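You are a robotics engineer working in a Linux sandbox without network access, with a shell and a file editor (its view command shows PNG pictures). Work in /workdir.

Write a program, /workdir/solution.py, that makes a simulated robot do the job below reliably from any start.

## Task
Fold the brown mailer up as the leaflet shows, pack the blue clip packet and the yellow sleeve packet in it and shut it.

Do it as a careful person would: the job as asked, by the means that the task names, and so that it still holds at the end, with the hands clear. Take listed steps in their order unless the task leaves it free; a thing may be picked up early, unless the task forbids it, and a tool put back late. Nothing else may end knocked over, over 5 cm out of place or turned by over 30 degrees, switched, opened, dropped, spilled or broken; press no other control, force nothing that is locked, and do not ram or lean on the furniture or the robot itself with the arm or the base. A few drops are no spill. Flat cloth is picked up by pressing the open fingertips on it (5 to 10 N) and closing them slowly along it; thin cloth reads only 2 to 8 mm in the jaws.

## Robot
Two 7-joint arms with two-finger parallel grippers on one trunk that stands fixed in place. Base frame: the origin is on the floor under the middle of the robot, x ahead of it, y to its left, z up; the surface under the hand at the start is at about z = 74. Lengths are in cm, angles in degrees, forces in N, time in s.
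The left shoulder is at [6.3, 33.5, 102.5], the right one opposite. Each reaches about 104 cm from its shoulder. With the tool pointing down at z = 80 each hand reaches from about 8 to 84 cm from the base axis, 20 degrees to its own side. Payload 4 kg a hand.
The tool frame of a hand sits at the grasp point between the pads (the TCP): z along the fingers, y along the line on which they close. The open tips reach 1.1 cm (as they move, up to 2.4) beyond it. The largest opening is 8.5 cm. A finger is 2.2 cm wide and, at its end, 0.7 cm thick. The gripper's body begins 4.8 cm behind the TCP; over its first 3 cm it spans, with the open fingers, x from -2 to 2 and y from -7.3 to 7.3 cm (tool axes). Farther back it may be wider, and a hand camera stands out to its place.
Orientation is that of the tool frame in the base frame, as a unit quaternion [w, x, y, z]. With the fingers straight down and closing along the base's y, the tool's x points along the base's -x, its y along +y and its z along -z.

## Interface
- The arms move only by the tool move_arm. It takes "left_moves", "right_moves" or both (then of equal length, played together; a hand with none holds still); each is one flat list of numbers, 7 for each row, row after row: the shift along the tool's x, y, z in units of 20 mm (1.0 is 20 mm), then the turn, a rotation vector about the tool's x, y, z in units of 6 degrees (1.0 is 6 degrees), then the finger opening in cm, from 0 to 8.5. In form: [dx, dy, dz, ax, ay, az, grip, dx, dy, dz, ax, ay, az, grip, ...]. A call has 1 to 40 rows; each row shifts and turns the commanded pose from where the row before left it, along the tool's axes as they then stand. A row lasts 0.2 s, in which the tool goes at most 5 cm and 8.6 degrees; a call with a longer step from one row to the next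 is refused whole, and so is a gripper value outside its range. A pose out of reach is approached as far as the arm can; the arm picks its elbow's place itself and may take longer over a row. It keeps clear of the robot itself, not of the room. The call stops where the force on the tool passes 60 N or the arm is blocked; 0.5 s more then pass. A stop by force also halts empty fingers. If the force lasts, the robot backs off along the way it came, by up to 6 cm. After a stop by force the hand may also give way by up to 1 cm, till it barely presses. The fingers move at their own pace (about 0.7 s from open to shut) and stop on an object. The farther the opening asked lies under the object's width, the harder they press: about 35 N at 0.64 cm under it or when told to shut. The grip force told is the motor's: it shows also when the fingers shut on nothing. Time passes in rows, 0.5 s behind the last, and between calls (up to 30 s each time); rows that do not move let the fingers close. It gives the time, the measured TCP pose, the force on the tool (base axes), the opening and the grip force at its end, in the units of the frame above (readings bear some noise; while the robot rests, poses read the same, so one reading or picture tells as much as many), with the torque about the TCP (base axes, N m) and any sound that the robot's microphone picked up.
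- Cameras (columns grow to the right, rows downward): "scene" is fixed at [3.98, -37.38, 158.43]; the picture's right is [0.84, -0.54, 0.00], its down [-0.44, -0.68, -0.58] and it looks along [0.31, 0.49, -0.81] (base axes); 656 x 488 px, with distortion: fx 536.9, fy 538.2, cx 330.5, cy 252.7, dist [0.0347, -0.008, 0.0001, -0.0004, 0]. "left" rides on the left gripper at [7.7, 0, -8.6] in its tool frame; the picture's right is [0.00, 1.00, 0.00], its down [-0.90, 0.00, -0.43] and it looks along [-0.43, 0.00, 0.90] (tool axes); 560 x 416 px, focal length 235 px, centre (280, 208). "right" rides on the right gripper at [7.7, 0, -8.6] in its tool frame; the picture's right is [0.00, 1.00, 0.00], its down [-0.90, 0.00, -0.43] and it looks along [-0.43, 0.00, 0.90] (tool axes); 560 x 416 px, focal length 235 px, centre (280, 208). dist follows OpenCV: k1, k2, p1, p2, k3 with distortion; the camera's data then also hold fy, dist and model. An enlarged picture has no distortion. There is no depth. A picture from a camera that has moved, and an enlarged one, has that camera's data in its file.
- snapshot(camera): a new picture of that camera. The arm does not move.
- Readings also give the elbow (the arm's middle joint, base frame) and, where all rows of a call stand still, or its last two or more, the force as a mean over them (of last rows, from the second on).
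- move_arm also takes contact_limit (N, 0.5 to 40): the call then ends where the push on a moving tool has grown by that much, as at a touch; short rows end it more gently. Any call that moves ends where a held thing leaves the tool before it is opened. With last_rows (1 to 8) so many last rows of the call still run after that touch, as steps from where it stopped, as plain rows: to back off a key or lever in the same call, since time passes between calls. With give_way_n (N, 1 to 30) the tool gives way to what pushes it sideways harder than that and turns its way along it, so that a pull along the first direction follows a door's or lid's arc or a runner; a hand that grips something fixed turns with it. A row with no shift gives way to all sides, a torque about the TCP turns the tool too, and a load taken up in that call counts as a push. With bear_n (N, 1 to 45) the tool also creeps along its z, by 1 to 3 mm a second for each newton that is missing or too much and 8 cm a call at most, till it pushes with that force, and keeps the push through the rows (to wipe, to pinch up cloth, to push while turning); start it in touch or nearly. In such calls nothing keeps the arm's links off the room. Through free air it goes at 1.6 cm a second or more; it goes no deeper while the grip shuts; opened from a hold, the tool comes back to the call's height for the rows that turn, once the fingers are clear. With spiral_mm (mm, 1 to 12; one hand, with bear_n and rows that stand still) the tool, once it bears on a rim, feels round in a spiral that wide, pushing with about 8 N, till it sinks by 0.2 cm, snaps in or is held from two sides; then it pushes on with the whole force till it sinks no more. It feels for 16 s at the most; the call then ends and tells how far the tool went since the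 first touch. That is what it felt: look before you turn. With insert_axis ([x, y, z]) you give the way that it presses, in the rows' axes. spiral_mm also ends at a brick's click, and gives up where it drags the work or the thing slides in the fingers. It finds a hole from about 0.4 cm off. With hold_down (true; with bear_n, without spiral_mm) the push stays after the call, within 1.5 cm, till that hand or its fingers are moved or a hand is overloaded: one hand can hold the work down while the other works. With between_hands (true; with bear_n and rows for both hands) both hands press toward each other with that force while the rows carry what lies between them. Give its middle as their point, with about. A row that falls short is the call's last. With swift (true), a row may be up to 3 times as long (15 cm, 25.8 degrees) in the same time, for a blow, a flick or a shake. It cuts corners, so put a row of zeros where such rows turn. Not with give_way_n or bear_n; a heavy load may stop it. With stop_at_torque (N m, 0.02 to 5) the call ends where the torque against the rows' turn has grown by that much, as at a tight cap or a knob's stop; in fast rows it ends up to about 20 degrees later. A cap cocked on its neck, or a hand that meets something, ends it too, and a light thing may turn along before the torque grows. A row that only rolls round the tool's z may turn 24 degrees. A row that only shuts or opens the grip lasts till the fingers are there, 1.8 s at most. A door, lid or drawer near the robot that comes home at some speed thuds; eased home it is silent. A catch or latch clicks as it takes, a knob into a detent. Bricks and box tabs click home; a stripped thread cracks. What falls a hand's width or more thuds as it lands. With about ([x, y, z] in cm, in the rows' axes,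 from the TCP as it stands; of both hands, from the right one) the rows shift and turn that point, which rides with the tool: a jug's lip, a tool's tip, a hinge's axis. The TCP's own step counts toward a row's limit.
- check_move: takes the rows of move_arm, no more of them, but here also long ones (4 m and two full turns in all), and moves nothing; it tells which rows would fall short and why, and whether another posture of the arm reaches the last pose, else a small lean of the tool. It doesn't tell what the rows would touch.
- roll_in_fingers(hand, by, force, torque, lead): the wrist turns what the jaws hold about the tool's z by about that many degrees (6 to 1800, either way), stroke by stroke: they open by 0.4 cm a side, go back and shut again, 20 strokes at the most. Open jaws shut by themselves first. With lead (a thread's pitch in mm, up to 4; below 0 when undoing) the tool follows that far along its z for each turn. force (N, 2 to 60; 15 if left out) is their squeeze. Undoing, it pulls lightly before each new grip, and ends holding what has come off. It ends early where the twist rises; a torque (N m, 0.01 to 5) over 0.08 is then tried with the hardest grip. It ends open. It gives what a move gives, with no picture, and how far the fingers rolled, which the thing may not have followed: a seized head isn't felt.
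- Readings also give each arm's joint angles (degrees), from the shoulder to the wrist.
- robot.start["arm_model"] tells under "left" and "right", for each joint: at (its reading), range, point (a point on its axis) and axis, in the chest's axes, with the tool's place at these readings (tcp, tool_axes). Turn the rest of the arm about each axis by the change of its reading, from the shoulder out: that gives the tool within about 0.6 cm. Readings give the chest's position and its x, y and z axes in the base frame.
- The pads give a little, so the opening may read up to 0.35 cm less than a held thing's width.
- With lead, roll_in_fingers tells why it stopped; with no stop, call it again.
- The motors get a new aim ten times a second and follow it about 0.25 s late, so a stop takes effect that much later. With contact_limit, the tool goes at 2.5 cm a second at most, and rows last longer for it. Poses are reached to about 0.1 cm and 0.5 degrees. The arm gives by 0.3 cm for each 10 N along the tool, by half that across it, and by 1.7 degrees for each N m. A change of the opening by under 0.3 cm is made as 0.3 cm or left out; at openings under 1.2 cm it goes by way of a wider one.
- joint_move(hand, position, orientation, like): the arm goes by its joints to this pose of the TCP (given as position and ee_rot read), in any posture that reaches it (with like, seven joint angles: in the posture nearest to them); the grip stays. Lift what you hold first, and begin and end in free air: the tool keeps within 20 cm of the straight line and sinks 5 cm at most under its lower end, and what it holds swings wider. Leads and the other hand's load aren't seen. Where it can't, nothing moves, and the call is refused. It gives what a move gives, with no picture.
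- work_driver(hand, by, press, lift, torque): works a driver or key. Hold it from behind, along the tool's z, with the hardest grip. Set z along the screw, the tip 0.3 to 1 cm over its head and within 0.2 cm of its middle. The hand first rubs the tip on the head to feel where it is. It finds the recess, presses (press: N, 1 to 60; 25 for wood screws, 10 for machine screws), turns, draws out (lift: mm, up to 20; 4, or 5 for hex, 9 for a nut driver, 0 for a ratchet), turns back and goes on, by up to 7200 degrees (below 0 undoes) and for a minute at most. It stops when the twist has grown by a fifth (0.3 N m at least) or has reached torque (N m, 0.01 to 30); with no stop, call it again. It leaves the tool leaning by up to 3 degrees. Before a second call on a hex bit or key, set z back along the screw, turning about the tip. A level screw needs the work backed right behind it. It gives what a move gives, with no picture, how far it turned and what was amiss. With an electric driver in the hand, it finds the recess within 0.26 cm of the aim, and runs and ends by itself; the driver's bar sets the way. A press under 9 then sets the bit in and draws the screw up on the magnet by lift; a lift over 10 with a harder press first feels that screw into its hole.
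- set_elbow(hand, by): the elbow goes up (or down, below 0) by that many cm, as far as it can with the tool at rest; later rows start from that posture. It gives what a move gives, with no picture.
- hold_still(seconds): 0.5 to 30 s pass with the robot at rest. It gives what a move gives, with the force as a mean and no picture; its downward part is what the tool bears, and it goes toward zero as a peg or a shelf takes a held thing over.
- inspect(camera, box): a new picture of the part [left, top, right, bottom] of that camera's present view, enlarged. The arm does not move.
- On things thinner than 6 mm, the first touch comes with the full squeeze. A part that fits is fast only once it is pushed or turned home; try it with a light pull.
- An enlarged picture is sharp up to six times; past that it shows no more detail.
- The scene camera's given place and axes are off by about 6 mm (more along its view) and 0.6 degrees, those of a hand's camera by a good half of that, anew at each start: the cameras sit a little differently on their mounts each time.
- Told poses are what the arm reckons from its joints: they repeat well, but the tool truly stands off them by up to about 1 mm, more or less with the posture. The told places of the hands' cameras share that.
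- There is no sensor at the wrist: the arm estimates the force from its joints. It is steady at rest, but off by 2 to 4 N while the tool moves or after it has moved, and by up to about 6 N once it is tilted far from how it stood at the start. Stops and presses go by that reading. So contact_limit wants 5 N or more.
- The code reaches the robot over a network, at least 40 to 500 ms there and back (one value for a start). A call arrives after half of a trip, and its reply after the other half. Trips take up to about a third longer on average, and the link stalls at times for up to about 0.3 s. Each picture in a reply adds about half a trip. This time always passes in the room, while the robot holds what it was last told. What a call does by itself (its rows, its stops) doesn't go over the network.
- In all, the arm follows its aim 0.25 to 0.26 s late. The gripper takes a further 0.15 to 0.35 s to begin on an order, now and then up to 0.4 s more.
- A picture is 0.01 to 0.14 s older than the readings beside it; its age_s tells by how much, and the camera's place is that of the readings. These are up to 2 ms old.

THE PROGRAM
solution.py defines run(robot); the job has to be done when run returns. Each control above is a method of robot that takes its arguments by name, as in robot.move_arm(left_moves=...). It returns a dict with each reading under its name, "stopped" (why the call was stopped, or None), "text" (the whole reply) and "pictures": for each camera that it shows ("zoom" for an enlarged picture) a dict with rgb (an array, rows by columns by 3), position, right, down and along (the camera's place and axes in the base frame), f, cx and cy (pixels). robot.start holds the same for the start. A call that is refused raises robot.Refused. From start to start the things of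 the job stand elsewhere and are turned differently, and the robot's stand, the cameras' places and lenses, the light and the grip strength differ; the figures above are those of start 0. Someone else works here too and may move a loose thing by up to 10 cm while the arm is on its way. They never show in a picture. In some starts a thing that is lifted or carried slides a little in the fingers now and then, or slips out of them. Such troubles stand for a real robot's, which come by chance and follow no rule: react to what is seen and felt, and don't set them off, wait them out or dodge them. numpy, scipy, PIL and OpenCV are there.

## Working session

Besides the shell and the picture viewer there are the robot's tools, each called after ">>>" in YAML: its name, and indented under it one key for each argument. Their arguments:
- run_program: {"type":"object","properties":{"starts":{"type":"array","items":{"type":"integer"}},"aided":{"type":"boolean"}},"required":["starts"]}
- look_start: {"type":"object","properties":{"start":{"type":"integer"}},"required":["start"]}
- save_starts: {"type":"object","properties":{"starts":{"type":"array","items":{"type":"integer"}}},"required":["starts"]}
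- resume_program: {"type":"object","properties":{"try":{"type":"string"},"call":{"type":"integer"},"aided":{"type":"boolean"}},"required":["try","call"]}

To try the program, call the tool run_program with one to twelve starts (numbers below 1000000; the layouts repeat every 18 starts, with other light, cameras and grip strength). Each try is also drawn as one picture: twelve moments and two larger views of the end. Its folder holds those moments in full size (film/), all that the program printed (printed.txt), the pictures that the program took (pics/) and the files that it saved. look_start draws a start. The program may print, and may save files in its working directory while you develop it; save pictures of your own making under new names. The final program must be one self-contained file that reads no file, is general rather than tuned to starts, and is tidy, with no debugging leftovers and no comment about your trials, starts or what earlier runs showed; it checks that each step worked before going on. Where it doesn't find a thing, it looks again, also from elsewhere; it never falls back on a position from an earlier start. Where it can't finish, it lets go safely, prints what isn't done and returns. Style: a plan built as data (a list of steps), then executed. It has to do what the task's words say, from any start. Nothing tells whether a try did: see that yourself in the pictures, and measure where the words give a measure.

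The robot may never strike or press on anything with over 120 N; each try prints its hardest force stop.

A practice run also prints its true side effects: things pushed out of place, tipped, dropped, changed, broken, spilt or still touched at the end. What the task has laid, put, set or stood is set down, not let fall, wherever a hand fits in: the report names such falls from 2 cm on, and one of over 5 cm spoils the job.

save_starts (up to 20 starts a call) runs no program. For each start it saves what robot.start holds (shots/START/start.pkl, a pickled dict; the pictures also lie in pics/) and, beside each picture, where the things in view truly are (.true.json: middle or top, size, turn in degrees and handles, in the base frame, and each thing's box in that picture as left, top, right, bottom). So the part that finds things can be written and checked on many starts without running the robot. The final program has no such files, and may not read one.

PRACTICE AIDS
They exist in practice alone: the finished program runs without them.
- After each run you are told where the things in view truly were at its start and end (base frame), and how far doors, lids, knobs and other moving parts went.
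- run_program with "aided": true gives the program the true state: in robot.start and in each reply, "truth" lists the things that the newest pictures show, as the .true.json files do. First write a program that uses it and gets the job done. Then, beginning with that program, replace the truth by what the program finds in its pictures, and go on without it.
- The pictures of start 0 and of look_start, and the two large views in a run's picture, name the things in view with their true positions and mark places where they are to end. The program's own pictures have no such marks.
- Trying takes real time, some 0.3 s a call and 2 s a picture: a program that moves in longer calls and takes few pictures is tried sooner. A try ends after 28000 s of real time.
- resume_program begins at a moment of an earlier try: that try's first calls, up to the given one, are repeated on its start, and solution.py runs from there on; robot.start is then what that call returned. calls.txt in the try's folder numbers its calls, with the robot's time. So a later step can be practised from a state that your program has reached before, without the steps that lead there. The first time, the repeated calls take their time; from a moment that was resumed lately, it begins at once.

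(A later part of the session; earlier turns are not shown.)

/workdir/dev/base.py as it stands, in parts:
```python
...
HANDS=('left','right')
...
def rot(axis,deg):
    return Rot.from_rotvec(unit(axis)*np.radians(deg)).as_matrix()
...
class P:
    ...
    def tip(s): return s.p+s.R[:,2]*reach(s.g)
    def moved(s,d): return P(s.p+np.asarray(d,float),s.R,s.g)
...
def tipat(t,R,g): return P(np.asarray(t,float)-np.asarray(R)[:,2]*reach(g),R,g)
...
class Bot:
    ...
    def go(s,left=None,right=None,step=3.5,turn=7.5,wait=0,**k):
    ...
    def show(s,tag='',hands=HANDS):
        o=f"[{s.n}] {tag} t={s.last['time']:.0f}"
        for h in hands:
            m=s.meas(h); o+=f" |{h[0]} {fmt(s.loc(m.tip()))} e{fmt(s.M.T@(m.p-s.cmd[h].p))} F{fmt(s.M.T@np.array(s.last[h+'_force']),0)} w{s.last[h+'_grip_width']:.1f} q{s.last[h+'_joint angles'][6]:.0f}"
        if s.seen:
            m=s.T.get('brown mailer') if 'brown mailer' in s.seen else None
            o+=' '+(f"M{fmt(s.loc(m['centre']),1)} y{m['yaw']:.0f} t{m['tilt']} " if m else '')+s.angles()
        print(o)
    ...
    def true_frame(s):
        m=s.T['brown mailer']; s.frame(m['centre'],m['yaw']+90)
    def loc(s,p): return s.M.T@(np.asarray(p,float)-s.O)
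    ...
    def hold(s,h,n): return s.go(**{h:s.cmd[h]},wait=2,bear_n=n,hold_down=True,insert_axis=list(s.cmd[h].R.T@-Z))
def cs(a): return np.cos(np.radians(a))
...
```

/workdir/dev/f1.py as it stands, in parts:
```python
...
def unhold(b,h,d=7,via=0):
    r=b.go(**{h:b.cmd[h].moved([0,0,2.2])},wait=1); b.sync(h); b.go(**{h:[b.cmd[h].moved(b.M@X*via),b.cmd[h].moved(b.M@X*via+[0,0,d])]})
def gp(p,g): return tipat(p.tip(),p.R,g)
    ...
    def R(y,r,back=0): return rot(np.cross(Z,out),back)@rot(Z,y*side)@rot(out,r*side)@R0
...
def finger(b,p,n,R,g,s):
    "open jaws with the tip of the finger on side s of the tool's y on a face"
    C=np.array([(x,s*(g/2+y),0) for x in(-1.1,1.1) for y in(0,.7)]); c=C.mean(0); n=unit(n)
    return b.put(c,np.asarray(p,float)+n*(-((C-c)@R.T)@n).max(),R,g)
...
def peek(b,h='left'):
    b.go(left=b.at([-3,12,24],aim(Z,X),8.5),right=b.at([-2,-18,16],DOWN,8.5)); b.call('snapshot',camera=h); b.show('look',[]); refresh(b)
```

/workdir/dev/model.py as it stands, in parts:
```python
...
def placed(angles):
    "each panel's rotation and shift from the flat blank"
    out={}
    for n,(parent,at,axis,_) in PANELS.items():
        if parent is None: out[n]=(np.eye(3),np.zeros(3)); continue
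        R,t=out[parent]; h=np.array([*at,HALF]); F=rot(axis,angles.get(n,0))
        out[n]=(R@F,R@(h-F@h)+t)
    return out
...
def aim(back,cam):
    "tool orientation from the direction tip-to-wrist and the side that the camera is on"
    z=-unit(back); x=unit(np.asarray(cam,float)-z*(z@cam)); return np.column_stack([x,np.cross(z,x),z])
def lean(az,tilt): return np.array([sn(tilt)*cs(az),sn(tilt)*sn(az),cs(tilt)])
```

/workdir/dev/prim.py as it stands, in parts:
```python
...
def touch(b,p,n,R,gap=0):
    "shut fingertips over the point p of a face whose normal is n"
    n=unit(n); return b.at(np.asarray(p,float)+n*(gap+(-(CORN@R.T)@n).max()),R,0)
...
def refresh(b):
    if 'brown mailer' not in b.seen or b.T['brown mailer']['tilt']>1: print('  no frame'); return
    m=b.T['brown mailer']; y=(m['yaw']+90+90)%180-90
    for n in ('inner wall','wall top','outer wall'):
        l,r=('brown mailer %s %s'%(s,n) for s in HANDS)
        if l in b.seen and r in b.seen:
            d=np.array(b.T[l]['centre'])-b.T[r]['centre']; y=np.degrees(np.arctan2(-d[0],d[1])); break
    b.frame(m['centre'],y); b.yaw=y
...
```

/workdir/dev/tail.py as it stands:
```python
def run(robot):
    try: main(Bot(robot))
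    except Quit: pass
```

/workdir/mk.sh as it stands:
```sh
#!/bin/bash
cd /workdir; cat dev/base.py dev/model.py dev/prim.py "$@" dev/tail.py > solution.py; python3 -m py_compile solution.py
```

View /workdir/tmp/leaf.png

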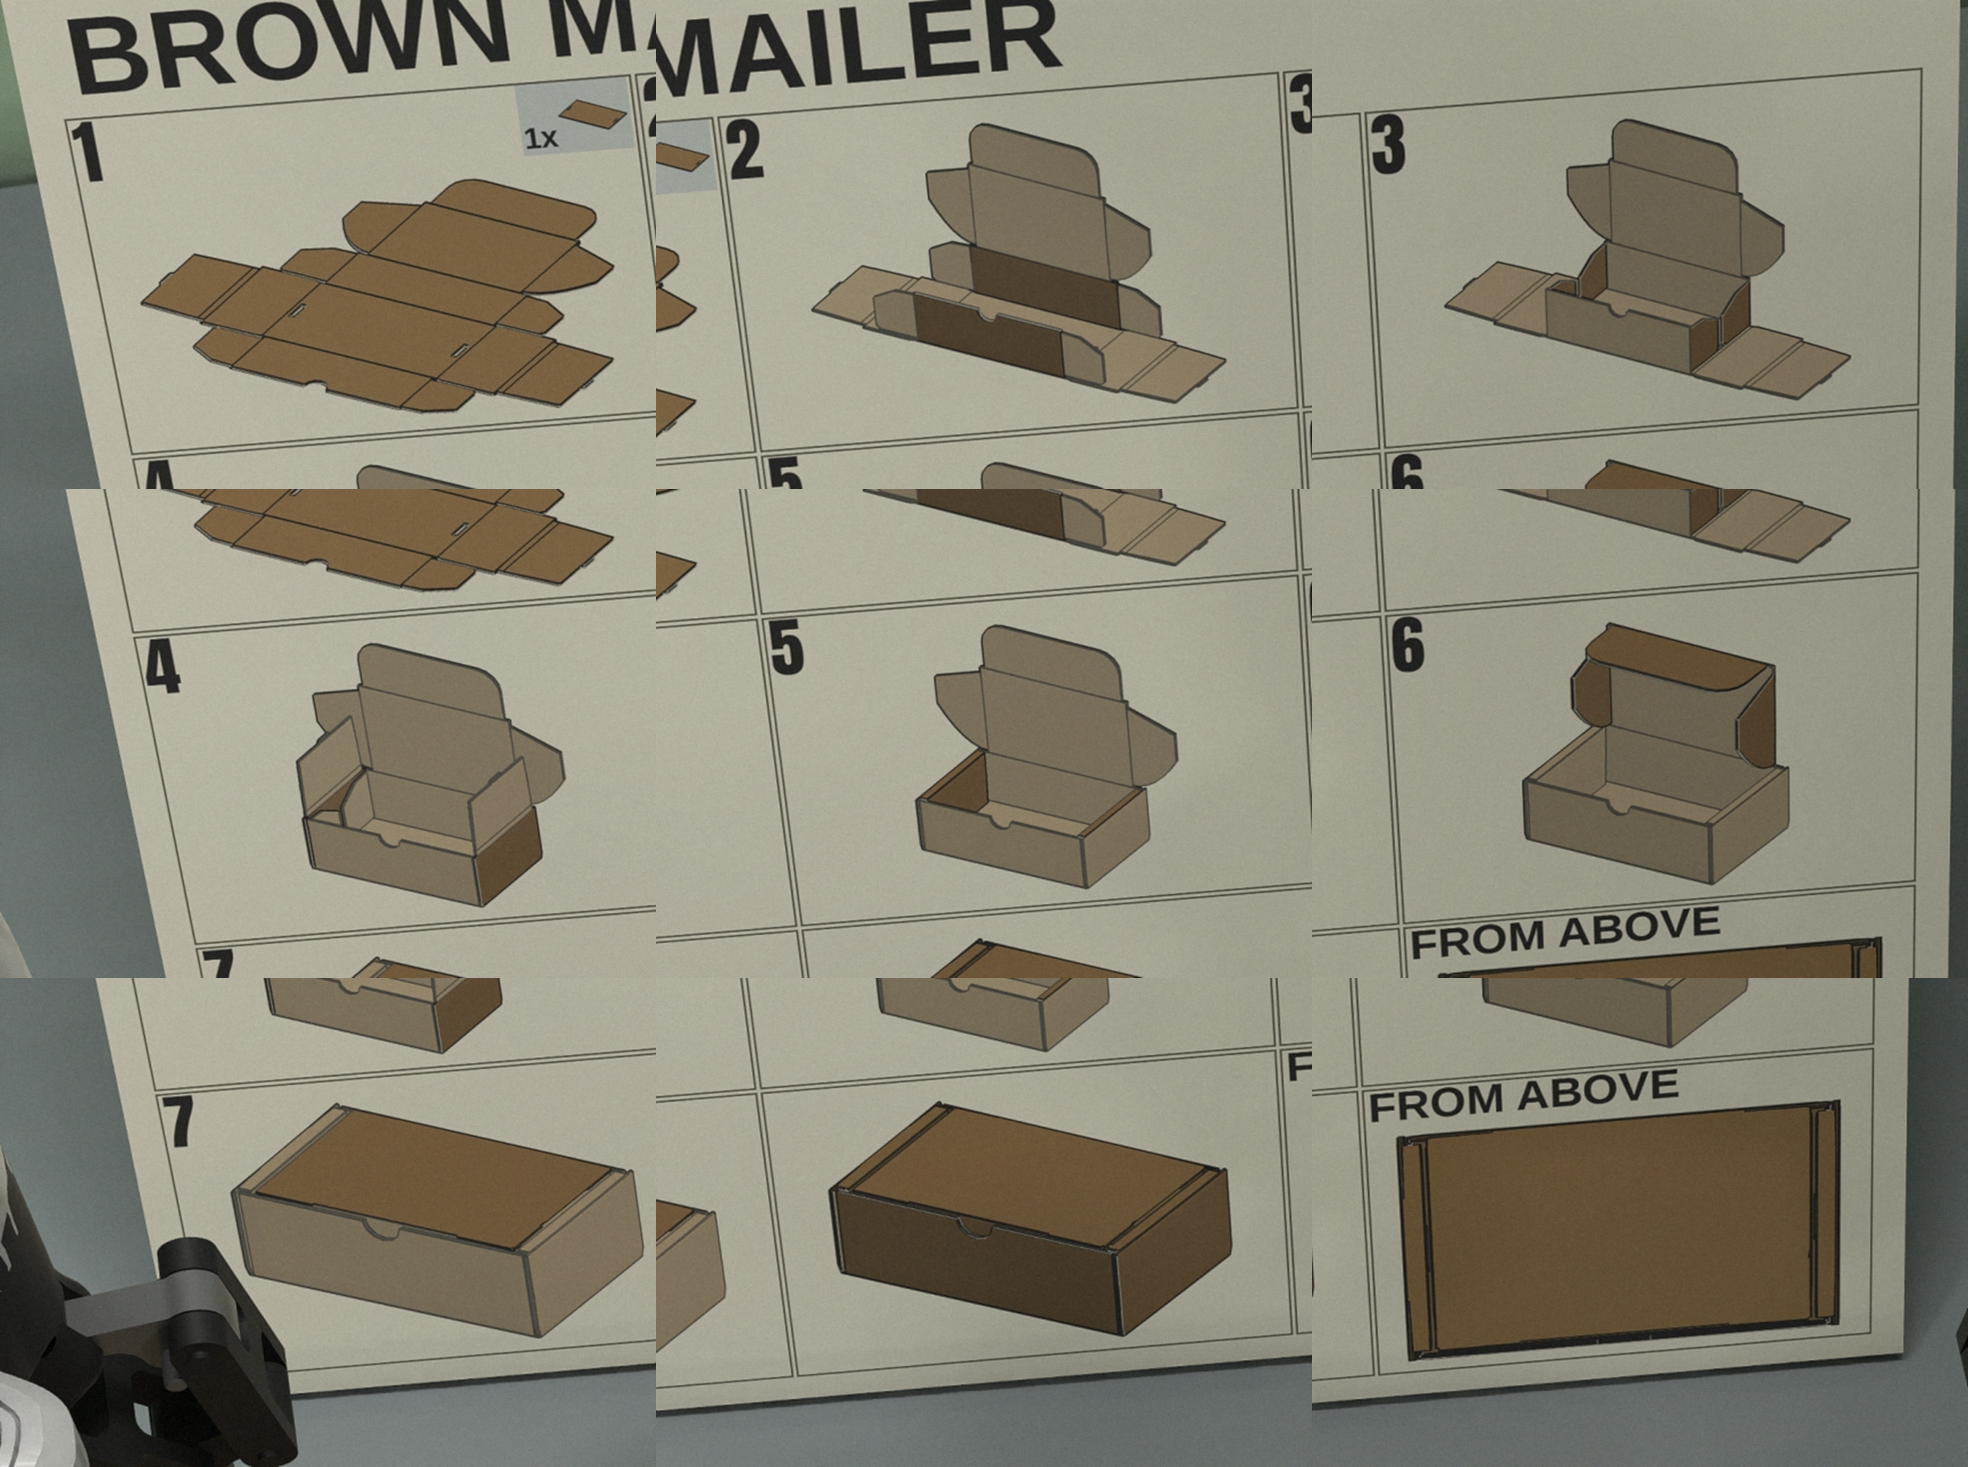

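```bash
cd /workdir; ls runs | tail -5; cat runs/032_start10/printed.txt | cut -c1-260; ls runs/032_start10 runs/032_start10/film; cut -c1-110 runs/032_start10/calls.txt | head -100
```

```text
028_start10
029_start10
030_start10
031_start10
032_start10
[12] over t=34 |l (3.42,-0.22,0.36) e(0.51,-0.18,-0.06) F(-1,-1,35) w8.7 q-40 |r (-0.85,0.17,1.61) e(0.00,0.00,0.00) F(-7,-6,17) w6.1 q77 M(0.6,0.0,0.1) y-91 t0 FW=160 LFE=-76 RFE=-76
[13] rest t=36 M(0.6,0.0,0.1) y-91 t0 FW=95 LFE=-42 RFE=-42
[18] held t=46 |r (-0.37,0.08,0.50) e(0.00,0.00,0.00) F(1,-5,34) w8.6 q84 M(0.0,0.0,0.1) y-91 t0 FW=94 LFE=-42 RFE=-42
[25] 60 t=62 |l (11.23,6.38,8.81) e(0.15,-0.12,0.02) F(3,-3,-0) w0.0 q147 M(0.0,0.0,0.1) y-93 t0 BW=59 FW=94 LFE=-42 LLW=15 lid=7 RFE=-42
[26] 80 t=65 |l (7.84,5.42,9.77) e(0.13,-0.08,0.00) F(3,-2,-0) w0.0 q102 M(0.0,0.0,0.1) y-93 t0 BW=78 FW=94 LFE=-42 LLW=15 lid=6 RFE=-42
[27] 95 t=67 |l (5.76,4.47,9.58) e(0.12,-0.04,0.02) F(3,-4,0) w0.0 q37 M(0.0,0.0,0.1) y-93 t0 BW=91 FW=94 LFE=-42 LLW=15 lid=6 RFE=-42
[28] 105 t=70 |l (4.57,3.43,7.51) e(0.16,-0.07,0.04) F(3,-3,0) w0.0 q-5 M(0.0,0.0,0.1) y-93 t0 BW=102 FW=94 LFE=-42 LLW=15 lid=4 RFE=-42
[30] over t=80 |l (2.21,1.31,2.30) e(0.00,0.00,0.00) F(16,5,28) w0.0 q-6 |r (-0.55,0.17,0.50) e(-0.11,0.01,-0.01) F(-3,-8,39) w8.7 q81 M(0.0,0.0,0.1) y-93 t0 BW=147 FW=94 LBE=-29 LFE=-42 LLW=15 lid=-68 RBE=-29 RFE=-42 TF=3
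[31] rest t=86 |l (11.51,17.56,17.52) e(-1.19,-0.45,-0.93) F(-0,-3,1) w0.0 q6 M(-0.0,0.1,0.1) y-93 t0 BW=82 FW=94 LBE=-12 LFE=-42 LLW=15 lid=-31 RBE=-12 RFE=-42
[34] free t=90 M(-0.1,-0.0,0.1) y-93 t0 BW=82 FW=94 LBE=-12 LFE=-42 LLW=15 lid=-31 RBE=-12 RFE=-42 TF=1
[36] look t=92 M(0.0,0.0,0.1) y-93 t0 FW=94 LBE=-12 LFE=-42 LLW=15 lid=-31 RBE=-12 RFE=-42 TF=1
[41] ear t=106 |r (3.27,-5.26,1.91) e(-0.02,-0.01,0.00) F(-1,-1,1) w0.0 q141 M(0.0,0.0,0.1) y-93 t0 BW=71 FW=94 LBE=-12 LFE=-42 RBE=158 RFE=-42 RLW=-1
[45] ear t=124 |r (-3.29,-5.39,1.99) e(0.02,-0.15,0.08) F(0,-0,1) w0.0 q147 M(0.1,0.0,0.2) y-93 t0 BW=71 FW=83 LBE=-12 LFE=-42 RBE=92 RFE=165 RWT=0
[47] rest t=133 |l (-0.72,15.13,0.19) e(0.03,-0.01,-0.01) F(-2,-4,29) w8.6 q-32 M(0.0,0.0,0.2) y-93 t0 LBE=-12 LFE=-42 LLW=15 RBE=92 RFE=97 RLW=-1 RWT=0
[54] ear t=150 |l (3.52,5.19,1.90) e(-0.03,-0.02,-0.00) F(1,-1,2) w0.0 q73 M(0.0,0.0,0.2) y-93 t0 BW=69 FW=83 LBE=154 LFE=-42 LLW=15 RBE=92 RFE=97
[58] ear t=166 |l (-3.55,5.10,1.90) e(-0.00,-0.10,-0.00) F(1,-3,2) w0.0 q89 M(0.2,0.0,0.1) y-93 t0 BW=69 FW=79 LBE=90 LFE=166 RBE=92 RFE=97
[60] rest t=175 |r (0.10,-15.40,0.21) e(0.06,0.09,-0.03) F(-4,-4,28) w8.6 q113 M(0.2,0.0,0.1) y-93 t0 LBE=90 LFE=97 LLW=15 RBE=92 RFE=97 RLW=-1
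[62] nudge t=179 |l (-5.85,7.16,3.88) e(-0.09,-0.04,-0.07) F(-3,-2,3) w0.0 q82 M(0.4,0.0,0.3) y-94 t1 FW=93 LBE=90 LFE=97 RBE=92 RFE=97 RLW=-1 ROW=1
[65] nudge t=185 |l (6.56,8.00,4.01) e(0.77,0.79,0.08) F(11,12,5) w0.0 q84 M(-0.1,-0.3,0.5) y-92 t2 BW=80 LBE=134 LFE=97 LLW=15 RBE=94 RFE=100 ROW=2
[66] nudged t=188 M(0.3,-0.3,0.1) y-93 t0 LBE=90 LFE=97 LLW=15 RBE=92 RFE=99 RLW=-1
[71] look t=195 M(0.3,-0.3,0.1) y-93 t0 FW=93 LBE=90 LFE=97 LLW=15 lid=-38 RBE=92 RFE=97 RLW=-1
[80] under t=217 |l (-0.05,19.69,1.93) e(-0.01,0.08,-0.04) F(2,-1,0) w5.0 q-69 |r (0.10,-2.43,0.47) e(0.03,0.02,-0.01) F(-3,-10,34) w0.0 q170 M(0.0,0.0,0.1) y-93 t0 BW=78 FW=93 LBE=90 LFE=97 LIW=8 LOW=14 LWT=9 lid=-38 RBE=92 RFE=97
[81] 55 t=219 |l (-0.11,14.98,8.85) e(-0.12,0.05,0.02) F(1,-1,1) w5.0 q-68 M(0.0,0.0,0.1) y-93 t0 BW=78 FW=93 LBE=90 LFE=97 LIW=6 LLW=15 LOW=56 LWT=7 lid=-38 RBE=92 RFE=97
[82] 90 t=223 |l (-0.03,7.95,10.18) e(-0.04,0.02,-0.07) F(0,-1,1) w0.0 q-14 M(0.0,0.0,0.1) y-93 t0 BW=78 FW=93 LBE=91 LFE=97 LIW=8 LLW=15 LOW=91 LWT=9 lid=-38 RBE=92 RFE=97
[83] T90 t=226 |l (-0.04,2.63,8.35) e(0.05,0.55,0.48) F(-1,14,16) w4.9 q-41 M(0.0,0.0,0.1) y-93 t0 BW=78 FW=93 LBE=93 LFE=98 LIW=20 LLW=15 LOW=91 LWT=57 lid=-38 RBE=92 RFE=97
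[84] T110 g4.8 t=227 |l (0.17,2.82,7.42) e(0.22,0.81,0.98) F(-3,22,30) w4.9 q-46 M(0.0,0.0,0.1) y-93 t0 BW=78 FW=93 LBE=92 LFE=97 LIW=20 LLW=15 LOW=89 LWT=71 lid=-38 RBE=92 RFE=97
  STOP 85 stopped in row 4 (left hand): the force on the tool passed its limit at 73 N (the readings
[85] stop t=229 |l (0.15,2.70,6.33) e(0.00,0.00,0.00) F(-3,-6,5) w4.4 q-49 |r (0.24,-2.53,0.65) e(0.16,-0.33,0.10) F(-1,-4,2) w0.0 q167 M(-0.1,-0.4,0.1) y-93 t0 BW=79 FW=93 LBE=92 LFE=97 LIW=18 LLW=15 LOW=89 LWT=71 lid=-37 RBE=92 RFE=97
runs/032_start10:
calls.txt
film
film.png
pics
printed.txt
solution.py

runs/032_start10/film:
00_0s.png
01_18s.png
02_33s.png
03_53s.png
04_72s.png
05_86s.png
06_106s.png
07_119s.png
08_151s.png
09_181s.png
10_203s.png
11_229s.png
1 6.2 s move_arm
2 6.5 s snapshot
3 9.2 s move_arm
4 10.5 s move_arm
5 12.9 s move_arm
6 14.2 s move_arm
7 16.6 s move_arm
8 18.1 s move_arm
9 20.5 s move_arm
10 22.0 s move_arm
11 24.7 s move_arm
12 33.5 s move_arm
13 36.4 s move_arm
14 37.7 s move_arm
15 39.4 s move_arm
16 42.8 s move_arm
17 45.1 s move_arm
18 46.5 s move_arm
19 48.4 s move_arm
20 49.8 s move_arm
21 52.6 s move_arm
22 54.3 s move_arm
23 57.1 s move_arm
24 58.6 s move_arm
25 62.4 s move_arm
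26 64.6 s move_arm
27 67.3 s move_arm
28 69.5 s move_arm
29 71.6 s move_arm
30 80.4 s move_arm
31 86.0 s move_arm
32 87.5 s move_arm
33 88.5 s move_arm
34 90.4 s move_arm
35 92.3 s move_arm
36 92.6 s snapshot
37 94.9 s move_arm
38 97.5 s move_arm
39 98.8 s move_arm
40 101.2 s move_arm
41 105.5 s move_arm
42 111.3 s hold_still
43 114.3 s move_arm
44 118.9 s move_arm
45 124.0 s move_arm
46 129.8 s hold_still
47 132.7 s move_arm
48 133.9 s move_arm
49 135.6 s move_arm
50 139.2 s move_arm
51 142.3 s move_arm
52 143.6 s move_arm
53 146.2 s move_arm
54 150.5 s move_arm
55 156.3 s hold_still
56 159.2 s move_arm
57 161.8 s move_arm
58 166.1 s move_arm
59 171.9 s hold_still
60 174.8 s move_arm
61 177.4 s move_arm
62 179.3 s move_arm
63 181.0 s move_arm
64 183.4 s move_arm
65 185.4 s move_arm
66 187.7 s move_arm
67 188.7 s move_arm
68 189.6 s move_arm
69 191.2 s move_arm
70 194.8 s move_arm
71 195.0 s snapshot
72 198.3 s move_arm
73 202.7 s move_arm
74 204.0 s move_arm
75 206.6 s move_arm
76 207.9 s move_arm
77 210.5 s move_arm
78 212.1 s move_arm
79 214.9 s move_arm
80 217.0 s move_arm
81 218.9 s move_arm
82 223.3 s move_arm
83 225.5 s move_arm
84 227.0 s move_arm
85 228.6 s move_arm
```

View /workdir/start0/pics/000_scene.png

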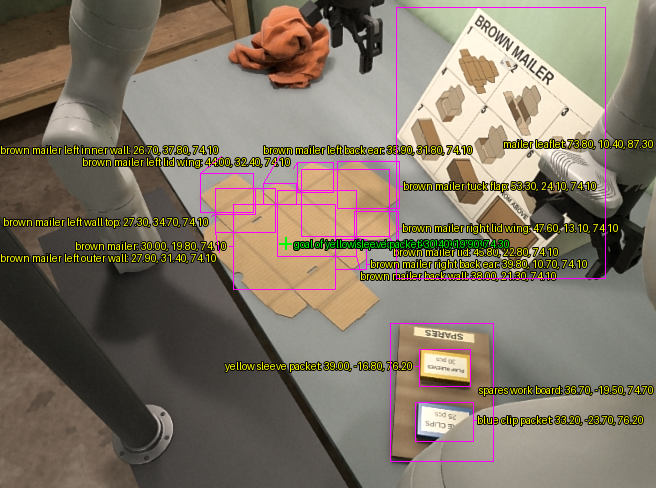

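```bash
cd /workdir
cat > dev/m.py <<'E'
def roll(b,s):
    h,o=HANDS[::s]; n='LR'[s<0]
    def pt(th,T,v):
        a=min(90,T*.7); F,t=placed({'outer'+n:th,'top'+n:a,'inner'+n:T-a})['inner'+n]; return F@[0,s*v,0]+t,-F[:,2]
    def Rl(l): return rot(Y,-6*(s>0))@aim(lean(s*90,l),s*X)
    def I(T,l,g): return finger(b,*pt(90,T,19),Rl(l),g,1)
    b.go(**{h:[I(40,38,2.5),I(65,28,4.9),I(90,20,4.9)]},step=1.5); b.show('T90',[h])
    for T,l in ((110,16),(130,11),(150,6),(165,2),(175,0)):
        p=I(T,l,4); v=s*b.loc(p.tip()+p.R[:,1]*2)[1]; g=(9.0-v)/cs(l)
        r=b.go(**{h:I(T,l,g)},step=.5,wait=1); b.show(f'T{T} g{g:.1f}',[h])
    b.go(**{h:gp(b.cmd[h],.4)},wait=2); b.show('squeezed',[h])
    b.go(**{h:[gp(b.cmd[h],3)]*4+[gp(b.cmd[h],3).moved([0,0,9])]}); b.show('done',[h])
def main(b):
    b.true_frame(); refresh(b); b.cmd['left'].g=0; b.cmd['right'].g=0
    roll(b,1); unhold(b,'right',10); peek(b)
E
./mk.sh dev/f1.py dev/m.py
```

```text
(no output)
```

>>> resume_program:
  try: "032_start10"
  call: 82
  aided: true

```text
start 10: the program ran to its end; ended at 248 s after 13 calls; force stops 0; side effects: none; picture: runs/033_start10/film.png
truly, at the start (base frame, cm): brown mailer middle [39.0, 18.6, 74.1], turned -91.0 degrees; blue clip packet middle [45.9, -17.6, 76.2], turned -109.0 degrees; brown mailer inside top [39.4, 18.6, 74.3], turned -91.0 degrees; yellow sleeve packet middle [37.4, -14.7, 76.2], turned -109.0 degrees; brown mailer left lid wing middle [55.2, 28.3, 74.1], turned to 0.0 degrees (shut 90.0, open 0.0); brown mailer left back ear middle [47.1, 29.3, 74.1], turned to 0.0 degrees (shut 90.0, open 0.0); spares work board middle [40.7, -15.8, 74.7], turned -109.0 degrees; brown mailer left wall top middle [39.2, 33.7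, 74.1], turned to -0.0 degrees (shut 90.0, open 0.0); brown mailer left inner wall middle [39.3, 36.9, 74.1], turned to -0.0 degrees (shut 90.0, open 0.0); brown mailer left outer wall middle [39.2, 30.4, 74.1], turned to -0.0 degrees (shut 90.0, open 0.0); brown mailer lid middle [55.1, 18.4, 74.1], turned to -0.0 degrees (shut 90.0, open 0.0); brown mailer back wall middle [47.2, 18.5, 74.1], turned to -0.0 degrees (shut 90.0, open 0.0); brown mailer tuck flap middle [62.7, 18.3, 74.1], turned to -0.0 degrees (shut 90.0, open 0.0); brown mailer left front ear middle [31.2, 29.5, 74.1], turned to -0.0 degrees (shut 90.0, open 0.0); brown mailer right inner wall middle [38.8, 0.4, 74.1], turned to -0.0 degrees (shut 90.0, open 0.0); brown mailer right wall top middle [38.8, 3.6, 74.1], turned to -0.0 degrees (shut 90.0, open 0.0)
truly, at the end (base frame, cm): brown mailer middle [38.7, 18.5, 74.1], turned -93.0 degrees; blue clip packet middle [45.9, -17.6, 76.2], turned -109.0 degrees; brown mailer inside top [39.1, 18.4, 74.3], turned -93.0 degrees; yellow sleeve packet middle [37.4, -14.7, 76.2], turned -109.0 degrees; brown mailer right lid wing middle [48.1, 8.1, 83.3], turned to -1.2 degrees (shut 90.0, open 0.0); brown mailer right inner wall middle [37.7, 0.2, 74.2], turned to 0.0 degrees (shut 90.0, open 0.0); brown mailer right front ear middle [35.4, 10.4, 76.9], turned to 97.2 degrees (shut 90.0, open 0.0); brown mailer right wall top middle [37.9, 3.4, 74.2], turned to -0.0 degrees (shut 90.0, open 0.0); brown mailer right back ear middle [41.7, 9.9, 77.3], turned to 92.3 degrees (shut 90.0, open 0.0); brown mailer right outer wall middle [38.1, 6.7, 74.2], turned to 0.1 degrees (shut 90.0, open 0.0); brown mailer left inner wall middle [39.3, 28.4, 80.7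], turned to 65.2 degrees (shut 90.0, open 0.0); brown mailer left lid wing middle [48.8, 27.7, 83.8], turned to 14.8 degrees (shut 90.0, open 0.0); brown mailer left wall top middle [39.4, 31.0, 79.1], turned to 38.3 degrees (shut 90.0, open 0.0); brown mailer left front ear middle [36.4, 27.1, 76.9], turned to 89.8 degrees (shut 90.0, open 0.0); brown mailer left outer wall middle [39.3, 29.1, 76.5], turned to 51.3 degrees (shut 90.0, open 0.0); brown mailer left back ear middle [42.6, 26.8, 77.3], turned to 87.5 degrees (shut 90.0, open 0.0)
truly, parts that move: brown mailer left lid wing turns from 90 (shut) to 0 (open) degrees: 0 at the start, 0 to 35.7 on the way, 14.8 at the end; brown mailer left back ear turns from 90 (shut) to 0 (open) degrees: 0 at the start, -29 to 154.1 on the way, 87.5 at the end; brown mailer left wall top turns from 90 (shut) to 0 (open) degrees: -0 at the start, -0 to 72.1 on the way, 38.3 at the end; brown mailer left inner wall turns from 90 (shut) to 0 (open) degrees: -0 at the start, -0.3 to 116.7 on the way, 65.2 at the end; brown mailer left outer wall turns from 90 (shut) to 0 (open) degrees: -0 at the start, -0 to 90.6 on the way, 51.3 at the end; brown mailer lid turns from 90 (shut) to 0 (open) degrees: -0 at the start, -68.1 to 7.3 on the way, -37.4 at the end; brown mailer back wall turns from 90 (shut) to 0 (open) degrees: -0 at the start, -0 to 147.4 on the way, 80 at the end; brown mailer tuck flap turns from 90 (shut) to 0 (open) degrees: -0 at the start, -0 to 2.7 on the way, 1.1 at the end
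[1] T90 t=225 |l (0.05,7.28,5.84) e(-0.05,0.02,0.06) F(2,-1,3) w4.9 q-38 M(0.0,0.0,0.1) y-93 t0 BW=78 FW=93 LBE=93 LFE=98 LIW=32 LLW=15 LOW=91 LWT=56 lid=-38 RBE=92 RFE=97
[2] T110 g4.2 t=227 |l (0.05,6.98,4.82) e(-0.01,-0.00,0.08) F(2,-2,4) w4.2 q-45 M(0.0,0.0,0.1) y-93 t0 BW=79 FW=92 LBE=93 LFE=97 LIW=38 LLW=15 LOW=90 LWT=69 lid=-38 RBE=92 RFE=97
[3] T130 g3.6 t=228 |l (-0.03,7.32,3.81) e(-0.07,0.11,0.12) F(1,-1,5) w3.5 q-52 M(0.0,0.0,0.1) y-93 t0 BW=79 FW=91 LBE=93 LFE=97 LIW=59 LLW=15 LOW=90 LWT=72 lid=-38 RBE=92 RFE=97
[4] T150 g2.7 t=230 |l (-0.07,7.75,3.13) e(-0.07,0.12,0.12) F(2,-0,5) w2.5 q-59 M(0.0,0.0,0.1) y-93 t0 BW=79 FW=91 LBE=92 LFE=97 LIW=82 LLW=15 LOW=90 LWT=70 lid=-38 RBE=92 RFE=97
[5] T165 g1.9 t=232 |l (-0.12,8.13,2.74) e(-0.12,0.08,0.07) F(1,-1,4) w1.9 q-65 M(0.0,0.0,0.1) y-93 t0 BW=79 FW=91 LBE=90 LFE=93 LIW=98 LLW=15 LOW=90 LWT=68 lid=-38 RBE=92 RFE=97
[7] T175 g1.3 t=234 |l (-0.05,8.48,2.53) e(-0.04,0.12,0.02) F(-2,2,1) w1.1 q-67 M(-0.0,0.1,0.1) y-93 t0 BW=79 FW=91 LBE=90 LFE=90 LIW=112 LLW=15 LOW=90 LWT=64 lid=-37 RBE=92 RFE=97
[8] squeezed t=236 |l (-0.04,8.56,2.56) e(-0.05,0.21,0.05) F(-2,4,1) w0.9 q-68 M(-0.0,0.1,0.1) y-93 t0 BW=80 FW=91 LBE=90 LFE=90 LIW=117 LLW=15 LOW=90 LWT=63 lid=-37 RBE=92 RFE=97
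[9] done t=240 |l (0.09,8.37,11.55) e(0.08,0.01,0.03) F(0,-1,1) w3.0 q-47 M(-0.0,0.1,0.1) y-93 t0 BW=80 FW=91 LBE=88 LFE=90 LIW=65 LLW=15 LOW=51 LWT=38 lid=-37 RBE=92 RFE=97
[13] look t=247 M(-0.0,0.1,0.1) y-93 t0 LBE=88 LFE=90 LIW=65 LLW=15 LOW=51 LWT=38 RBE=92 RFE=97 RLW=-1
```

```bash
cd /workdir; diff runs/031_start10/solution.py runs/032_start10/solution.py | cut -c1-220; grep -n "held" runs/031_start10/printed.txt | cut -c1-200; sed -n 1,3p runs/032_start10/calls.txt; ls runs/032_start10/pics | head
```

```text
203c203
< def pry2(b,h,edge,out,side,cam,g,rise,over,end,yaw=8,dbg=False,pause=1):
---
> def pry2(b,h,edge,out,side,cam,g,rise,over,end,yaw=8,dbg=False,pause=1,tilt=45):
219c219
<     seg('under',[c(*end,0,45,0)],step=.8,turn=5)
---
>     seg('under',[c(*end,0,tilt,0)],step=.8,turn=5)
225c225
<     press(b,'right',[sn(160),0,cs(160)],24,39); b.show('over')
---
>     press(b,'right',[sn(160),0,cs(160)],18,39); b.show('over')
233,234c233,235
<         e,psi=(np.interp(th,[0,15,45,70,100],k) for k in ([28,24,3,-15,-40],[0,10,35,40,48]))
<         F=rot(-Y,min(th,90)); return F@aim([cs(e)*sn(psi),cs(e)*cs(psi),sn(e)],Z)
---
>         t=min(th,60); e,psi=(np.interp(t,[0,15,45,60],k) for k in ([28,24,3,-8],[0,10,35,38]))
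>         R=rot(-Y,t)@aim([cs(e)*sn(psi),cs(e)*cs(psi),sn(e)],Z); Rm=aim([.45,.65,.62],Z)
>         return R if th<=60 else blend(R,Rm,(th-60)/20) if th<=80 else blend(Rm,aim([.42,.35,.83],X),(th-80)/25)
237,238c238,239
<     b.go(left=b.put([1.1,0,0],[17.07,9.4,2.3],Rw(0),0),step=1)
<     for k in ((15,4,25,17,9.5),(30,6,22,16.5,9.3),(45,6,18,16,8.8),(60,6,0,15.5,7),(80,5,0,15,5.5),(95,0,0,13,4.5)):
---
>     b.go(left=[b.put([1.1,0,0],[17.07,9.4,2.3],Rw(0),0)]+[O(*k) for k in ((15,4,25,17,9.5),(30,6,22,16.5,9.3),(45,6,18,16,8.8),(60,6,0,15.5,6.5))],step=1.3); b.show('60',['left'])
>     for k in ((80,5,0,15,5.5),(95,0,0,14.5,4.5),(105,-3,0,12.5,3.5)):
240,242c241,243
<     b.go(left=[O(t,0,0,9.4,v) for t,v in ((105,4),(120,3),(135,2),(150,2))],step=1.5)
<     press(b,'left',[-sn(160),0,cs(160)],30,39); b.show('over')
<     b.go(left=[O(t,0,0,9.4,3) for t in (140,120)]+[O(110,0,0,9.4,3).moved(b.M@[5,6,1]),O(110,0,0,9.4,3).moved(b.M@[7,14,3])],step=1.5); b.show('rest',['left'])
---
>     b.go(left=[O(t,0,0,9.4,v) for t,v in ((110,3),(120,2),(135,1),(150,1))],step=1.5)
>     press(b,'left',[-sn(160),0,cs(160)],32,39); b.show('over')
>     b.go(left=[O(t,0,0,9.4,1) for t in (140,120)]+[O(110,0,0,9.4,1).moved(b.M@d) for d in ([4,0,5],[8,5,13],[8,17,14])],step=1.5); b.show('rest',['left'])
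244c245,246
< def ear(b,h,s,e,top=168,dwell=5):
---
> def Rear(s,az): return aim(lean(az,58),Z) if s>0 else aim(lean(-az,45),-X)
> def ear(b,h,s,e,top=170,dwell=5):
246c248
<     def E(a,r=3.3,z=2.2,gap=0):
---
>     def E(a,r=3.5,z=1.9,gap=0):
248,252c250,253
<         az=90+e*np.interp(a,[0,90,165],[-10,0,15])
<         R=aim(lean(s*az,45),-X)
<         return touch(b,np.array([e*5.16,s*8.48,z])+d*r+n*.14,n,R,gap)
<     b.go(**{h:[E(-35,gap=.5).moved(b.M@[0,s*6,5]),E(-35,gap=.5)]})
<     b.go(**{h:[E(a) for a in list(range(-20,top,15))+[top]]},step=1.2,wait=2); b.show('ear',[])
---
>         return touch(b,np.array([e*5.16,s*8.48,z])+d*r+n*.14,n,Rear(s,90+e*np.interp(a,[0,90,165],[-5,0,15])),gap)
>     p=b.at([e*9.8,s*10.4,1.9],Rear(s,90-e*5),0)
>     b.go(**{h:[p.moved(b.M@[0,s*6,6]),p.moved(b.M@[0,s*5,1.5]),p]})
>     b.go(**{h:[E(a) for a in list(range(0,top,15))+[top]]},step=1.2,wait=2); b.show('ear',[h])
254c255,259
<     b.go(**{h:[E(a) for a in (150,130,110,90,75)]+[E(75).moved(b.M@[0,s*5,6])]},step=1.5); b.show('rest',[])
---
>     b.go(**{h:[E(a) for a in (150,130,110,90,75)]+[E(75).moved(b.M@[0,s*6,5])]},step=1.5)
> def nudge(b,h,s,e):
>     R=Rear(s,90); p=lambda a,gap: face(b,'back' if e>0 else 'front',{'back':a,'front':a},e*8.9,s*7.2,R,gap)
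>     b.go(**{h:[p(70,.6).moved(b.M@[0,s*8,2]),p(70,.6)]}); b.go(**{h:p(95,0)},step=.5,wait=1); b.show('nudge',[h])
>     b.go(**{h:[p(75,.3),p(75,.3).moved(b.M@[0,s*8,2])]})
257,259c262,265
<     b.go(**{h:b.at([0,s*20,12],aim(lean(s*90,45),-X),0)})
<     holdopen(b,o,0,-s*15.5,DOWN,30); refresh(b)
<     ear(b,h,s,1); ear(b,h,s,-1)
---
>     b.go(**{h:b.at([0,s*20,12],Rear(s,90),0)})
>     holdopen(b,o,0,-s*15.5,aim(Z,X if o=='left' else -X),30); refresh(b)
>     ear(b,h,s,1); ear(b,h,s,-1); b.show('rest',[o])
>     if s>0: nudge(b,h,s,-1); nudge(b,h,s,1); b.show('nudged',[])
267,269c273,275
<     b.go(**{h:b.at([0,s*22,12],aim(Z,-s*Y),5)})
<     holdopen(b,o,0,-s*2.5,aim(lean(-s*90,15),-X),40,g=0); refresh(b)
<     pry2(b,h,[0,s*21.12,0],s*Y,s,-1,5,1.1,1.4,(2.4,2.6)); b.show('under',[h])
---
>     b.go(**{h:b.at([0,s*22,12],aim(Z,s*Y),5)})
>     holdopen(b,o,0,-s*2.5,aim(lean(-s*90,12),-s*Y),35,g=0); refresh(b)
>     pry2(b,h,[0,s*21.12,0],s*Y,s,1,5,1.1,1.4,(2.4,2.6),tilt=35); b.show('under')
272,273c278,279
<     R0=aim(lean(s*90,45),Z)
<     def Rl(l): return aim(lean(s*90,l),-X)
---
>     R0=aim(lean(s*90,45),s*Y)
>     def Rl(l): return rot(Y,-6*(s>0))@aim(lean(s*90,l),s*X)
285c291
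<     b.go(left=b.at([-2,10,24],aim(Z,-X),8.5),right=b.at([-2,-18,16],DOWN,8.5)); b.call('snapshot',camera=h); b.show('look',[]); refresh(b)
---
>     b.go(left=b.at([-3,12,24],aim(Z,X),8.5),right=b.at([-2,-18,16],DOWN,8.5)); b.call('snapshot',camera=h); b.show('look',[]); refresh(b)
3:[19] held t=46 |r (-2.26,0.00,0.49) e(0.00,0.00,0.00) F(-3,-6,22) w8.6 q84 M(0.0,0.0,0.1) y-91 t0 FW=84 LFE=-44 RFE=-44
1 6.2 s move_arm
2 6.5 s snapshot
3 9.2 s move_arm
000_left.json
000_left.png
000_right.json
000_right.png
000_scene.json
000_scene.png
003_left.json
003_left.png
050_left.json
050_left.png
```

View /workdir/runs/033_start10/film.png

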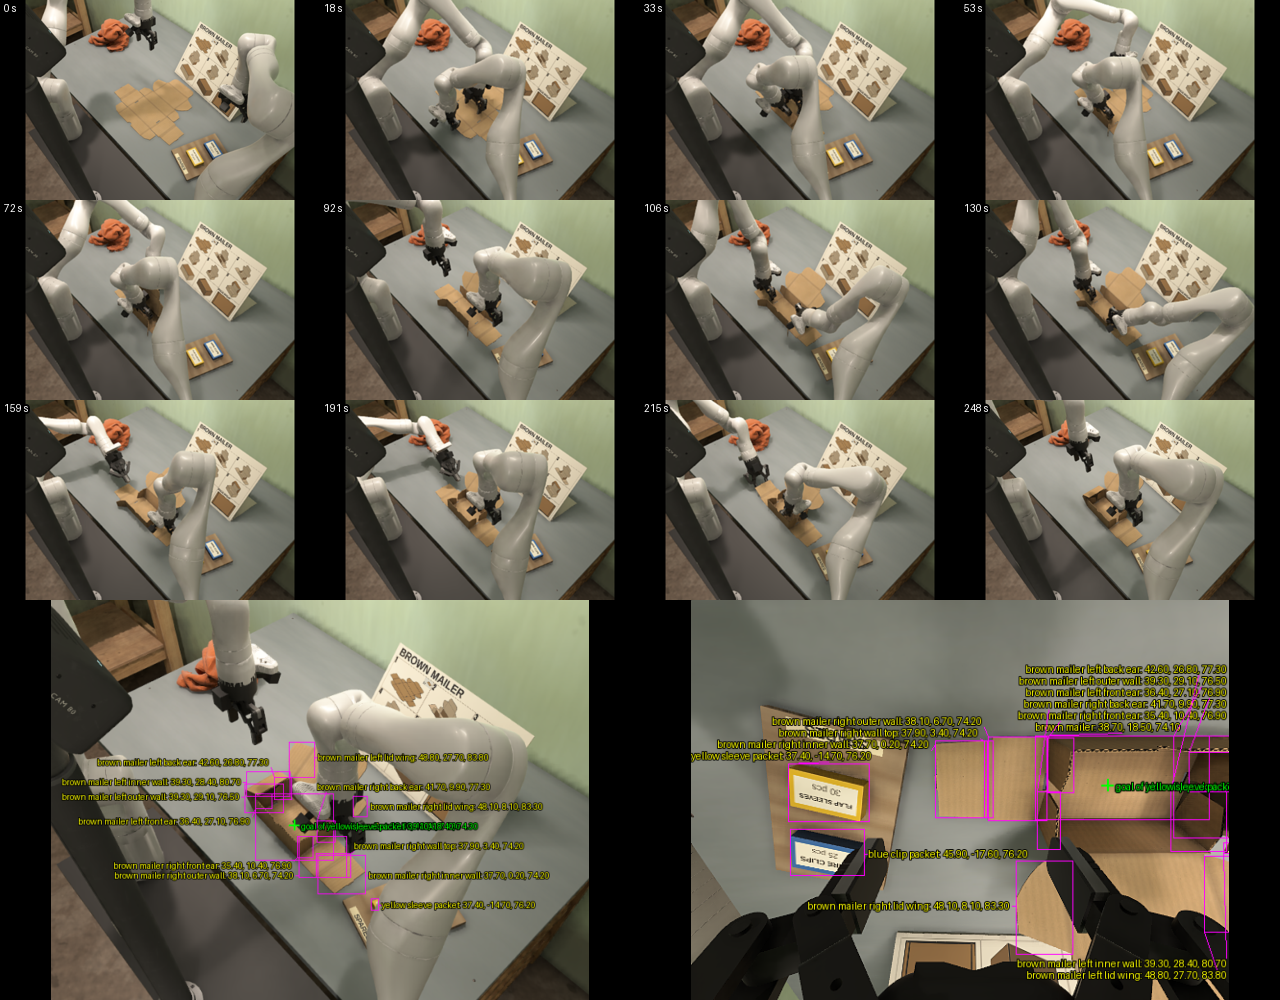

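```bash
cd /workdir; cat > dev/m.py <<'E'
def main(b):
    b.true_frame(); refresh(b); b.cmd['left'].g=0; b.cmd['right'].g=6
    R=aim(lean(180,15),-X)
    p=touch(b,[-2.4,0,.28],Z,R,.3); p=tipat(p.tip(),p.R,8.5); d=b.M@X*2
    r=b.go(right=[p.moved(d+[0,0,9]),p.moved(d+[0,0,.3]),p]); b.show('a'); print(r['text'])
    r=b.hold('right',40); b.show('b'); print(r['text'])
E
./mk.sh dev/f1.py dev/m.py
```

```text
(no output)
```

>>> resume_program:
  try: "032_start10"
  call: 16
  aided: true

```text
start 10: the program ran to its end; ended at 47 s after 2 calls; force stops 0; side effects: mailer is still touched; picture: runs/034_start10/film.png
truly, at the start (base frame, cm): brown mailer middle [39.0, 18.6, 74.1], turned -91.0 degrees; blue clip packet middle [45.9, -17.6, 76.2], turned -109.0 degrees; brown mailer inside top [39.4, 18.6, 74.3], turned -91.0 degrees; yellow sleeve packet middle [37.4, -14.7, 76.2], turned -109.0 degrees; brown mailer left lid wing middle [55.2, 28.3, 74.1], turned to 0.0 degrees (shut 90.0, open 0.0); brown mailer left back ear middle [47.1, 29.3, 74.1], turned to 0.0 degrees (shut 90.0, open 0.0); spares work board middle [40.7, -15.8, 74.7], turned -109.0 degrees; brown mailer left wall top middle [39.2, 33.7, 74.1], turned to -0.0 degrees (shut 90.0, open 0.0); brown mailer left inner wall middle [39.3, 36.9, 74.1], turned to -0.0 degrees (shut 90.0, open 0.0); brown mailer left outer wall middle [39.2, 30.4, 74.1], turned to -0.0 degrees (shut 90.0, open 0.0); brown mailer lid middle [55.1, 18.4, 74.1], turned to -0.0 degrees (shut 90.0, open 0.0); brown mailer back wall middle [47.2, 18.5, 74.1], turned to -0.0 degrees (shut 90.0, open 0.0); brown mailer tuck flap middle [62.7, 18.3, 74.1], turned to -0.0 degrees (shut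 90.0, open 0.0); brown mailer left front ear middle [31.2, 29.5, 74.1], turned to -0.0 degrees (shut 90.0, open 0.0); brown mailer right inner wall middle [38.8, 0.4, 74.1], turned to -0.0 degrees (shut 90.0, open 0.0); brown mailer right wall top middle [38.8, 3.6, 74.1], turned to -0.0 degrees (shut 90.0, open 0.0)
truly, at the end (base frame, cm): brown mailer middle [39.3, 18.6, 74.1], turned -91.0 degrees; blue clip packet middle [45.9, -17.6, 76.2], turned -109.0 degrees; brown mailer inside top [39.7, 18.6, 74.3], turned -91.0 degrees; yellow sleeve packet middle [37.4, -14.7, 76.2], turned -109.0 degrees; brown mailer front wall middle [33.9, 18.7, 77.1], turned to 85.5 degrees (shut 90.0, open 0.0); brown mailer back wall middle [47.4, 18.5, 74.2], turned to -0.0 degrees (shut 90.0, open 0.0); brown mailer right front ear middle [32.3, 8.6, 76.8], turned to -42.3 degrees (shut 90.0, open 0.0); brown mailer left front ear middle [32.6, 28.9, 76.8], turned to -42.3 degrees (shut 90.0, open 0.0); brown mailer right outer wall middle [39.2, 6.8, 74.2], turned to 0.2 degrees (shut 90.0, open 0.0); brown mailer left outer wall middle [39.5, 30.4, 74.2], turned to 0.2 degrees (shut 90.0, open 0.0); brown mailer right back ear middle [47.1, 7.8, 74.2], turned to 0.1 degrees (shut 90.0, open 0.0); brown mailer left back ear middle [47.4, 29.3, 74.2], turned to 0.1 degrees (shut 90.0, open 0.0); brown mailer right wall top middle [39.1, 3.6, 74.2], turned to -0.0 degrees (shut 90.0, open 0.0); brown mailer left wall top middle [39.5, 33.7, 74.2], turned to 0.0 degrees (shut 90.0, open 0.0); brown mailer left lid wing middle [55.5, 28.3, 74.2], turned to 0.0 degrees (shut 90.0, open 0.0); brown mailer right inner wall middle [39.1, 0.4, 74.2], turned to -0.0 degrees (shut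 90.0, open 0.0)
truly, parts that move: brown mailer left lid wing turns from 90 (shut) to 0 (open) degrees: 0 at the start, 0 to 0 on the way, 0 at the end; brown mailer left back ear turns from 90 (shut) to 0 (open) degrees: 0 at the start, 0 to 0.1 on the way, 0.1 at the end; brown mailer left wall top turns from 90 (shut) to 0 (open) degrees: -0 at the start, -0 to -0 on the way, 0 at the end; brown mailer left inner wall turns from 90 (shut) to 0 (open) degrees: -0 at the start, -0 to -0 on the way, -0 at the end; brown mailer left outer wall turns from 90 (shut) to 0 (open) degrees: -0 at the start, -0 to 0.9 on the way, 0.2 at the end; brown mailer lid turns from 90 (shut) to 0 (open) degrees: -0 at the start, -0.4 to -0 on the way, -0.1 at the end; brown mailer back wall turns from 90 (shut) to 0 (open) degrees: -0 at the start, -0.1 to 2.5 on the way, -0 at the end; brown mailer tuck flap turns from 90 (shut) to 0 (open) degrees: -0 at the start, -0 to -0 on the way, -0 at the end
[1] a t=46 |l (14.98,14.06,13.94) e(-0.02,0.01,0.02) F(-1,-1,1) w0.0 q58 |r (-2.46,-0.13,0.97) e(-0.05,-0.13,0.10) F(-0,1,-0) w8.5 q84 M(-0.3,-0.0,0.2) y-91 t0 FW=86 LFE=-42 RFE=-42
time: 45.9
left_position: [54.77, 32.47, 90.34]
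left_ee_rot: [-0.002, -0.703, 0.711, -0.001]
left_force: [-0.6, -1.2, 1.1]
left_moment: [0.22, -0.01, -0.03]
left_grip_width: 0.0
left_grip_force: 32.9
left_joint angles: [-31.6, 45.0, -57.1, 89.1, 39.5, 68.1, 57.6]
left_elbow: [30.59, 49.1, 132.6]
right_position: [36.86, 18.51, 76.03]
right_ee_rot: [0.13, 0.005, 0.992, -0.001]
right_force: [0.0, 0.7, -0.2]
right_moment: [-0.13, 0.09, -0.01]
right_grip_width: 8.51
right_grip_force: 0.2
right_joint angles: [54.7, 55.6, -21.0, 79.9, 43.0, 48.7, 83.5]
right_elbow: [26.4, -5.1, 126.5]
right joints allow a turn about the tool's z of: [330.0, -100.0]
chest position: [0.0, -0.01, 102.48]
chest axes: [[1.0, 0.0, 0.0], [0.0, 1.0, 0.0], [0.0, 0.0, 1.0]]
[2] b t=47 |l (14.95,14.04,13.97) e(-0.05,-0.01,0.05) F(-0,-1,1) w0.0 q58 |r (-2.41,0.04,0.51) e(0.00,0.00,0.00) F(-4,-6,21) w8.6 q84 M(-0.3,-0.0,0.1) y-91 t0 FW=86 LFE=-42 RFE=-42
time: 47.2
left_position: [54.74, 32.45, 90.37]
left_ee_rot: [-0.002, -0.703, 0.711, -0.001]
left_force: [-0.4, -1.4, 1.1]
left_mean force: [-0.51, -1.33, 1.16]
left_moment: [0.23, 0.02, -0.03]
left_grip_width: 0.0
left_grip_force: 32.2
left_joint angles: [-31.6, 45.0, -57.1, 89.1, 39.5, 68.1, 57.6]
left_elbow: [30.59, 49.1, 132.6]
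right_position: [36.91, 18.68, 75.57]
right_ee_rot: [0.131, 0.005, 0.991, -0.002]
right_force: [-4.1, -5.9, 21.3]
right_mean force: [-2.76, -3.37, 12.76]
right_still pressing with: 40
right_moment: [-0.35, 0.11, 0.1]
right_grip_width: 8.6
right_grip_force: 3.3
right_joint angles: [54.9, 56.3, -20.8, 79.3, 43.2, 48.8, 83.5]
right_elbow: [26.48, -4.81, 126.0]
right joints allow a turn about the tool's z of: [330.0, -100.0]
chest position: [-0.03, -0.03, 102.48]
chest axes: [[1.0, 0.0, 0.0003], [0.0, 1.0, 0.0003], [-0.0003, -0.0003, 1.0]]
```

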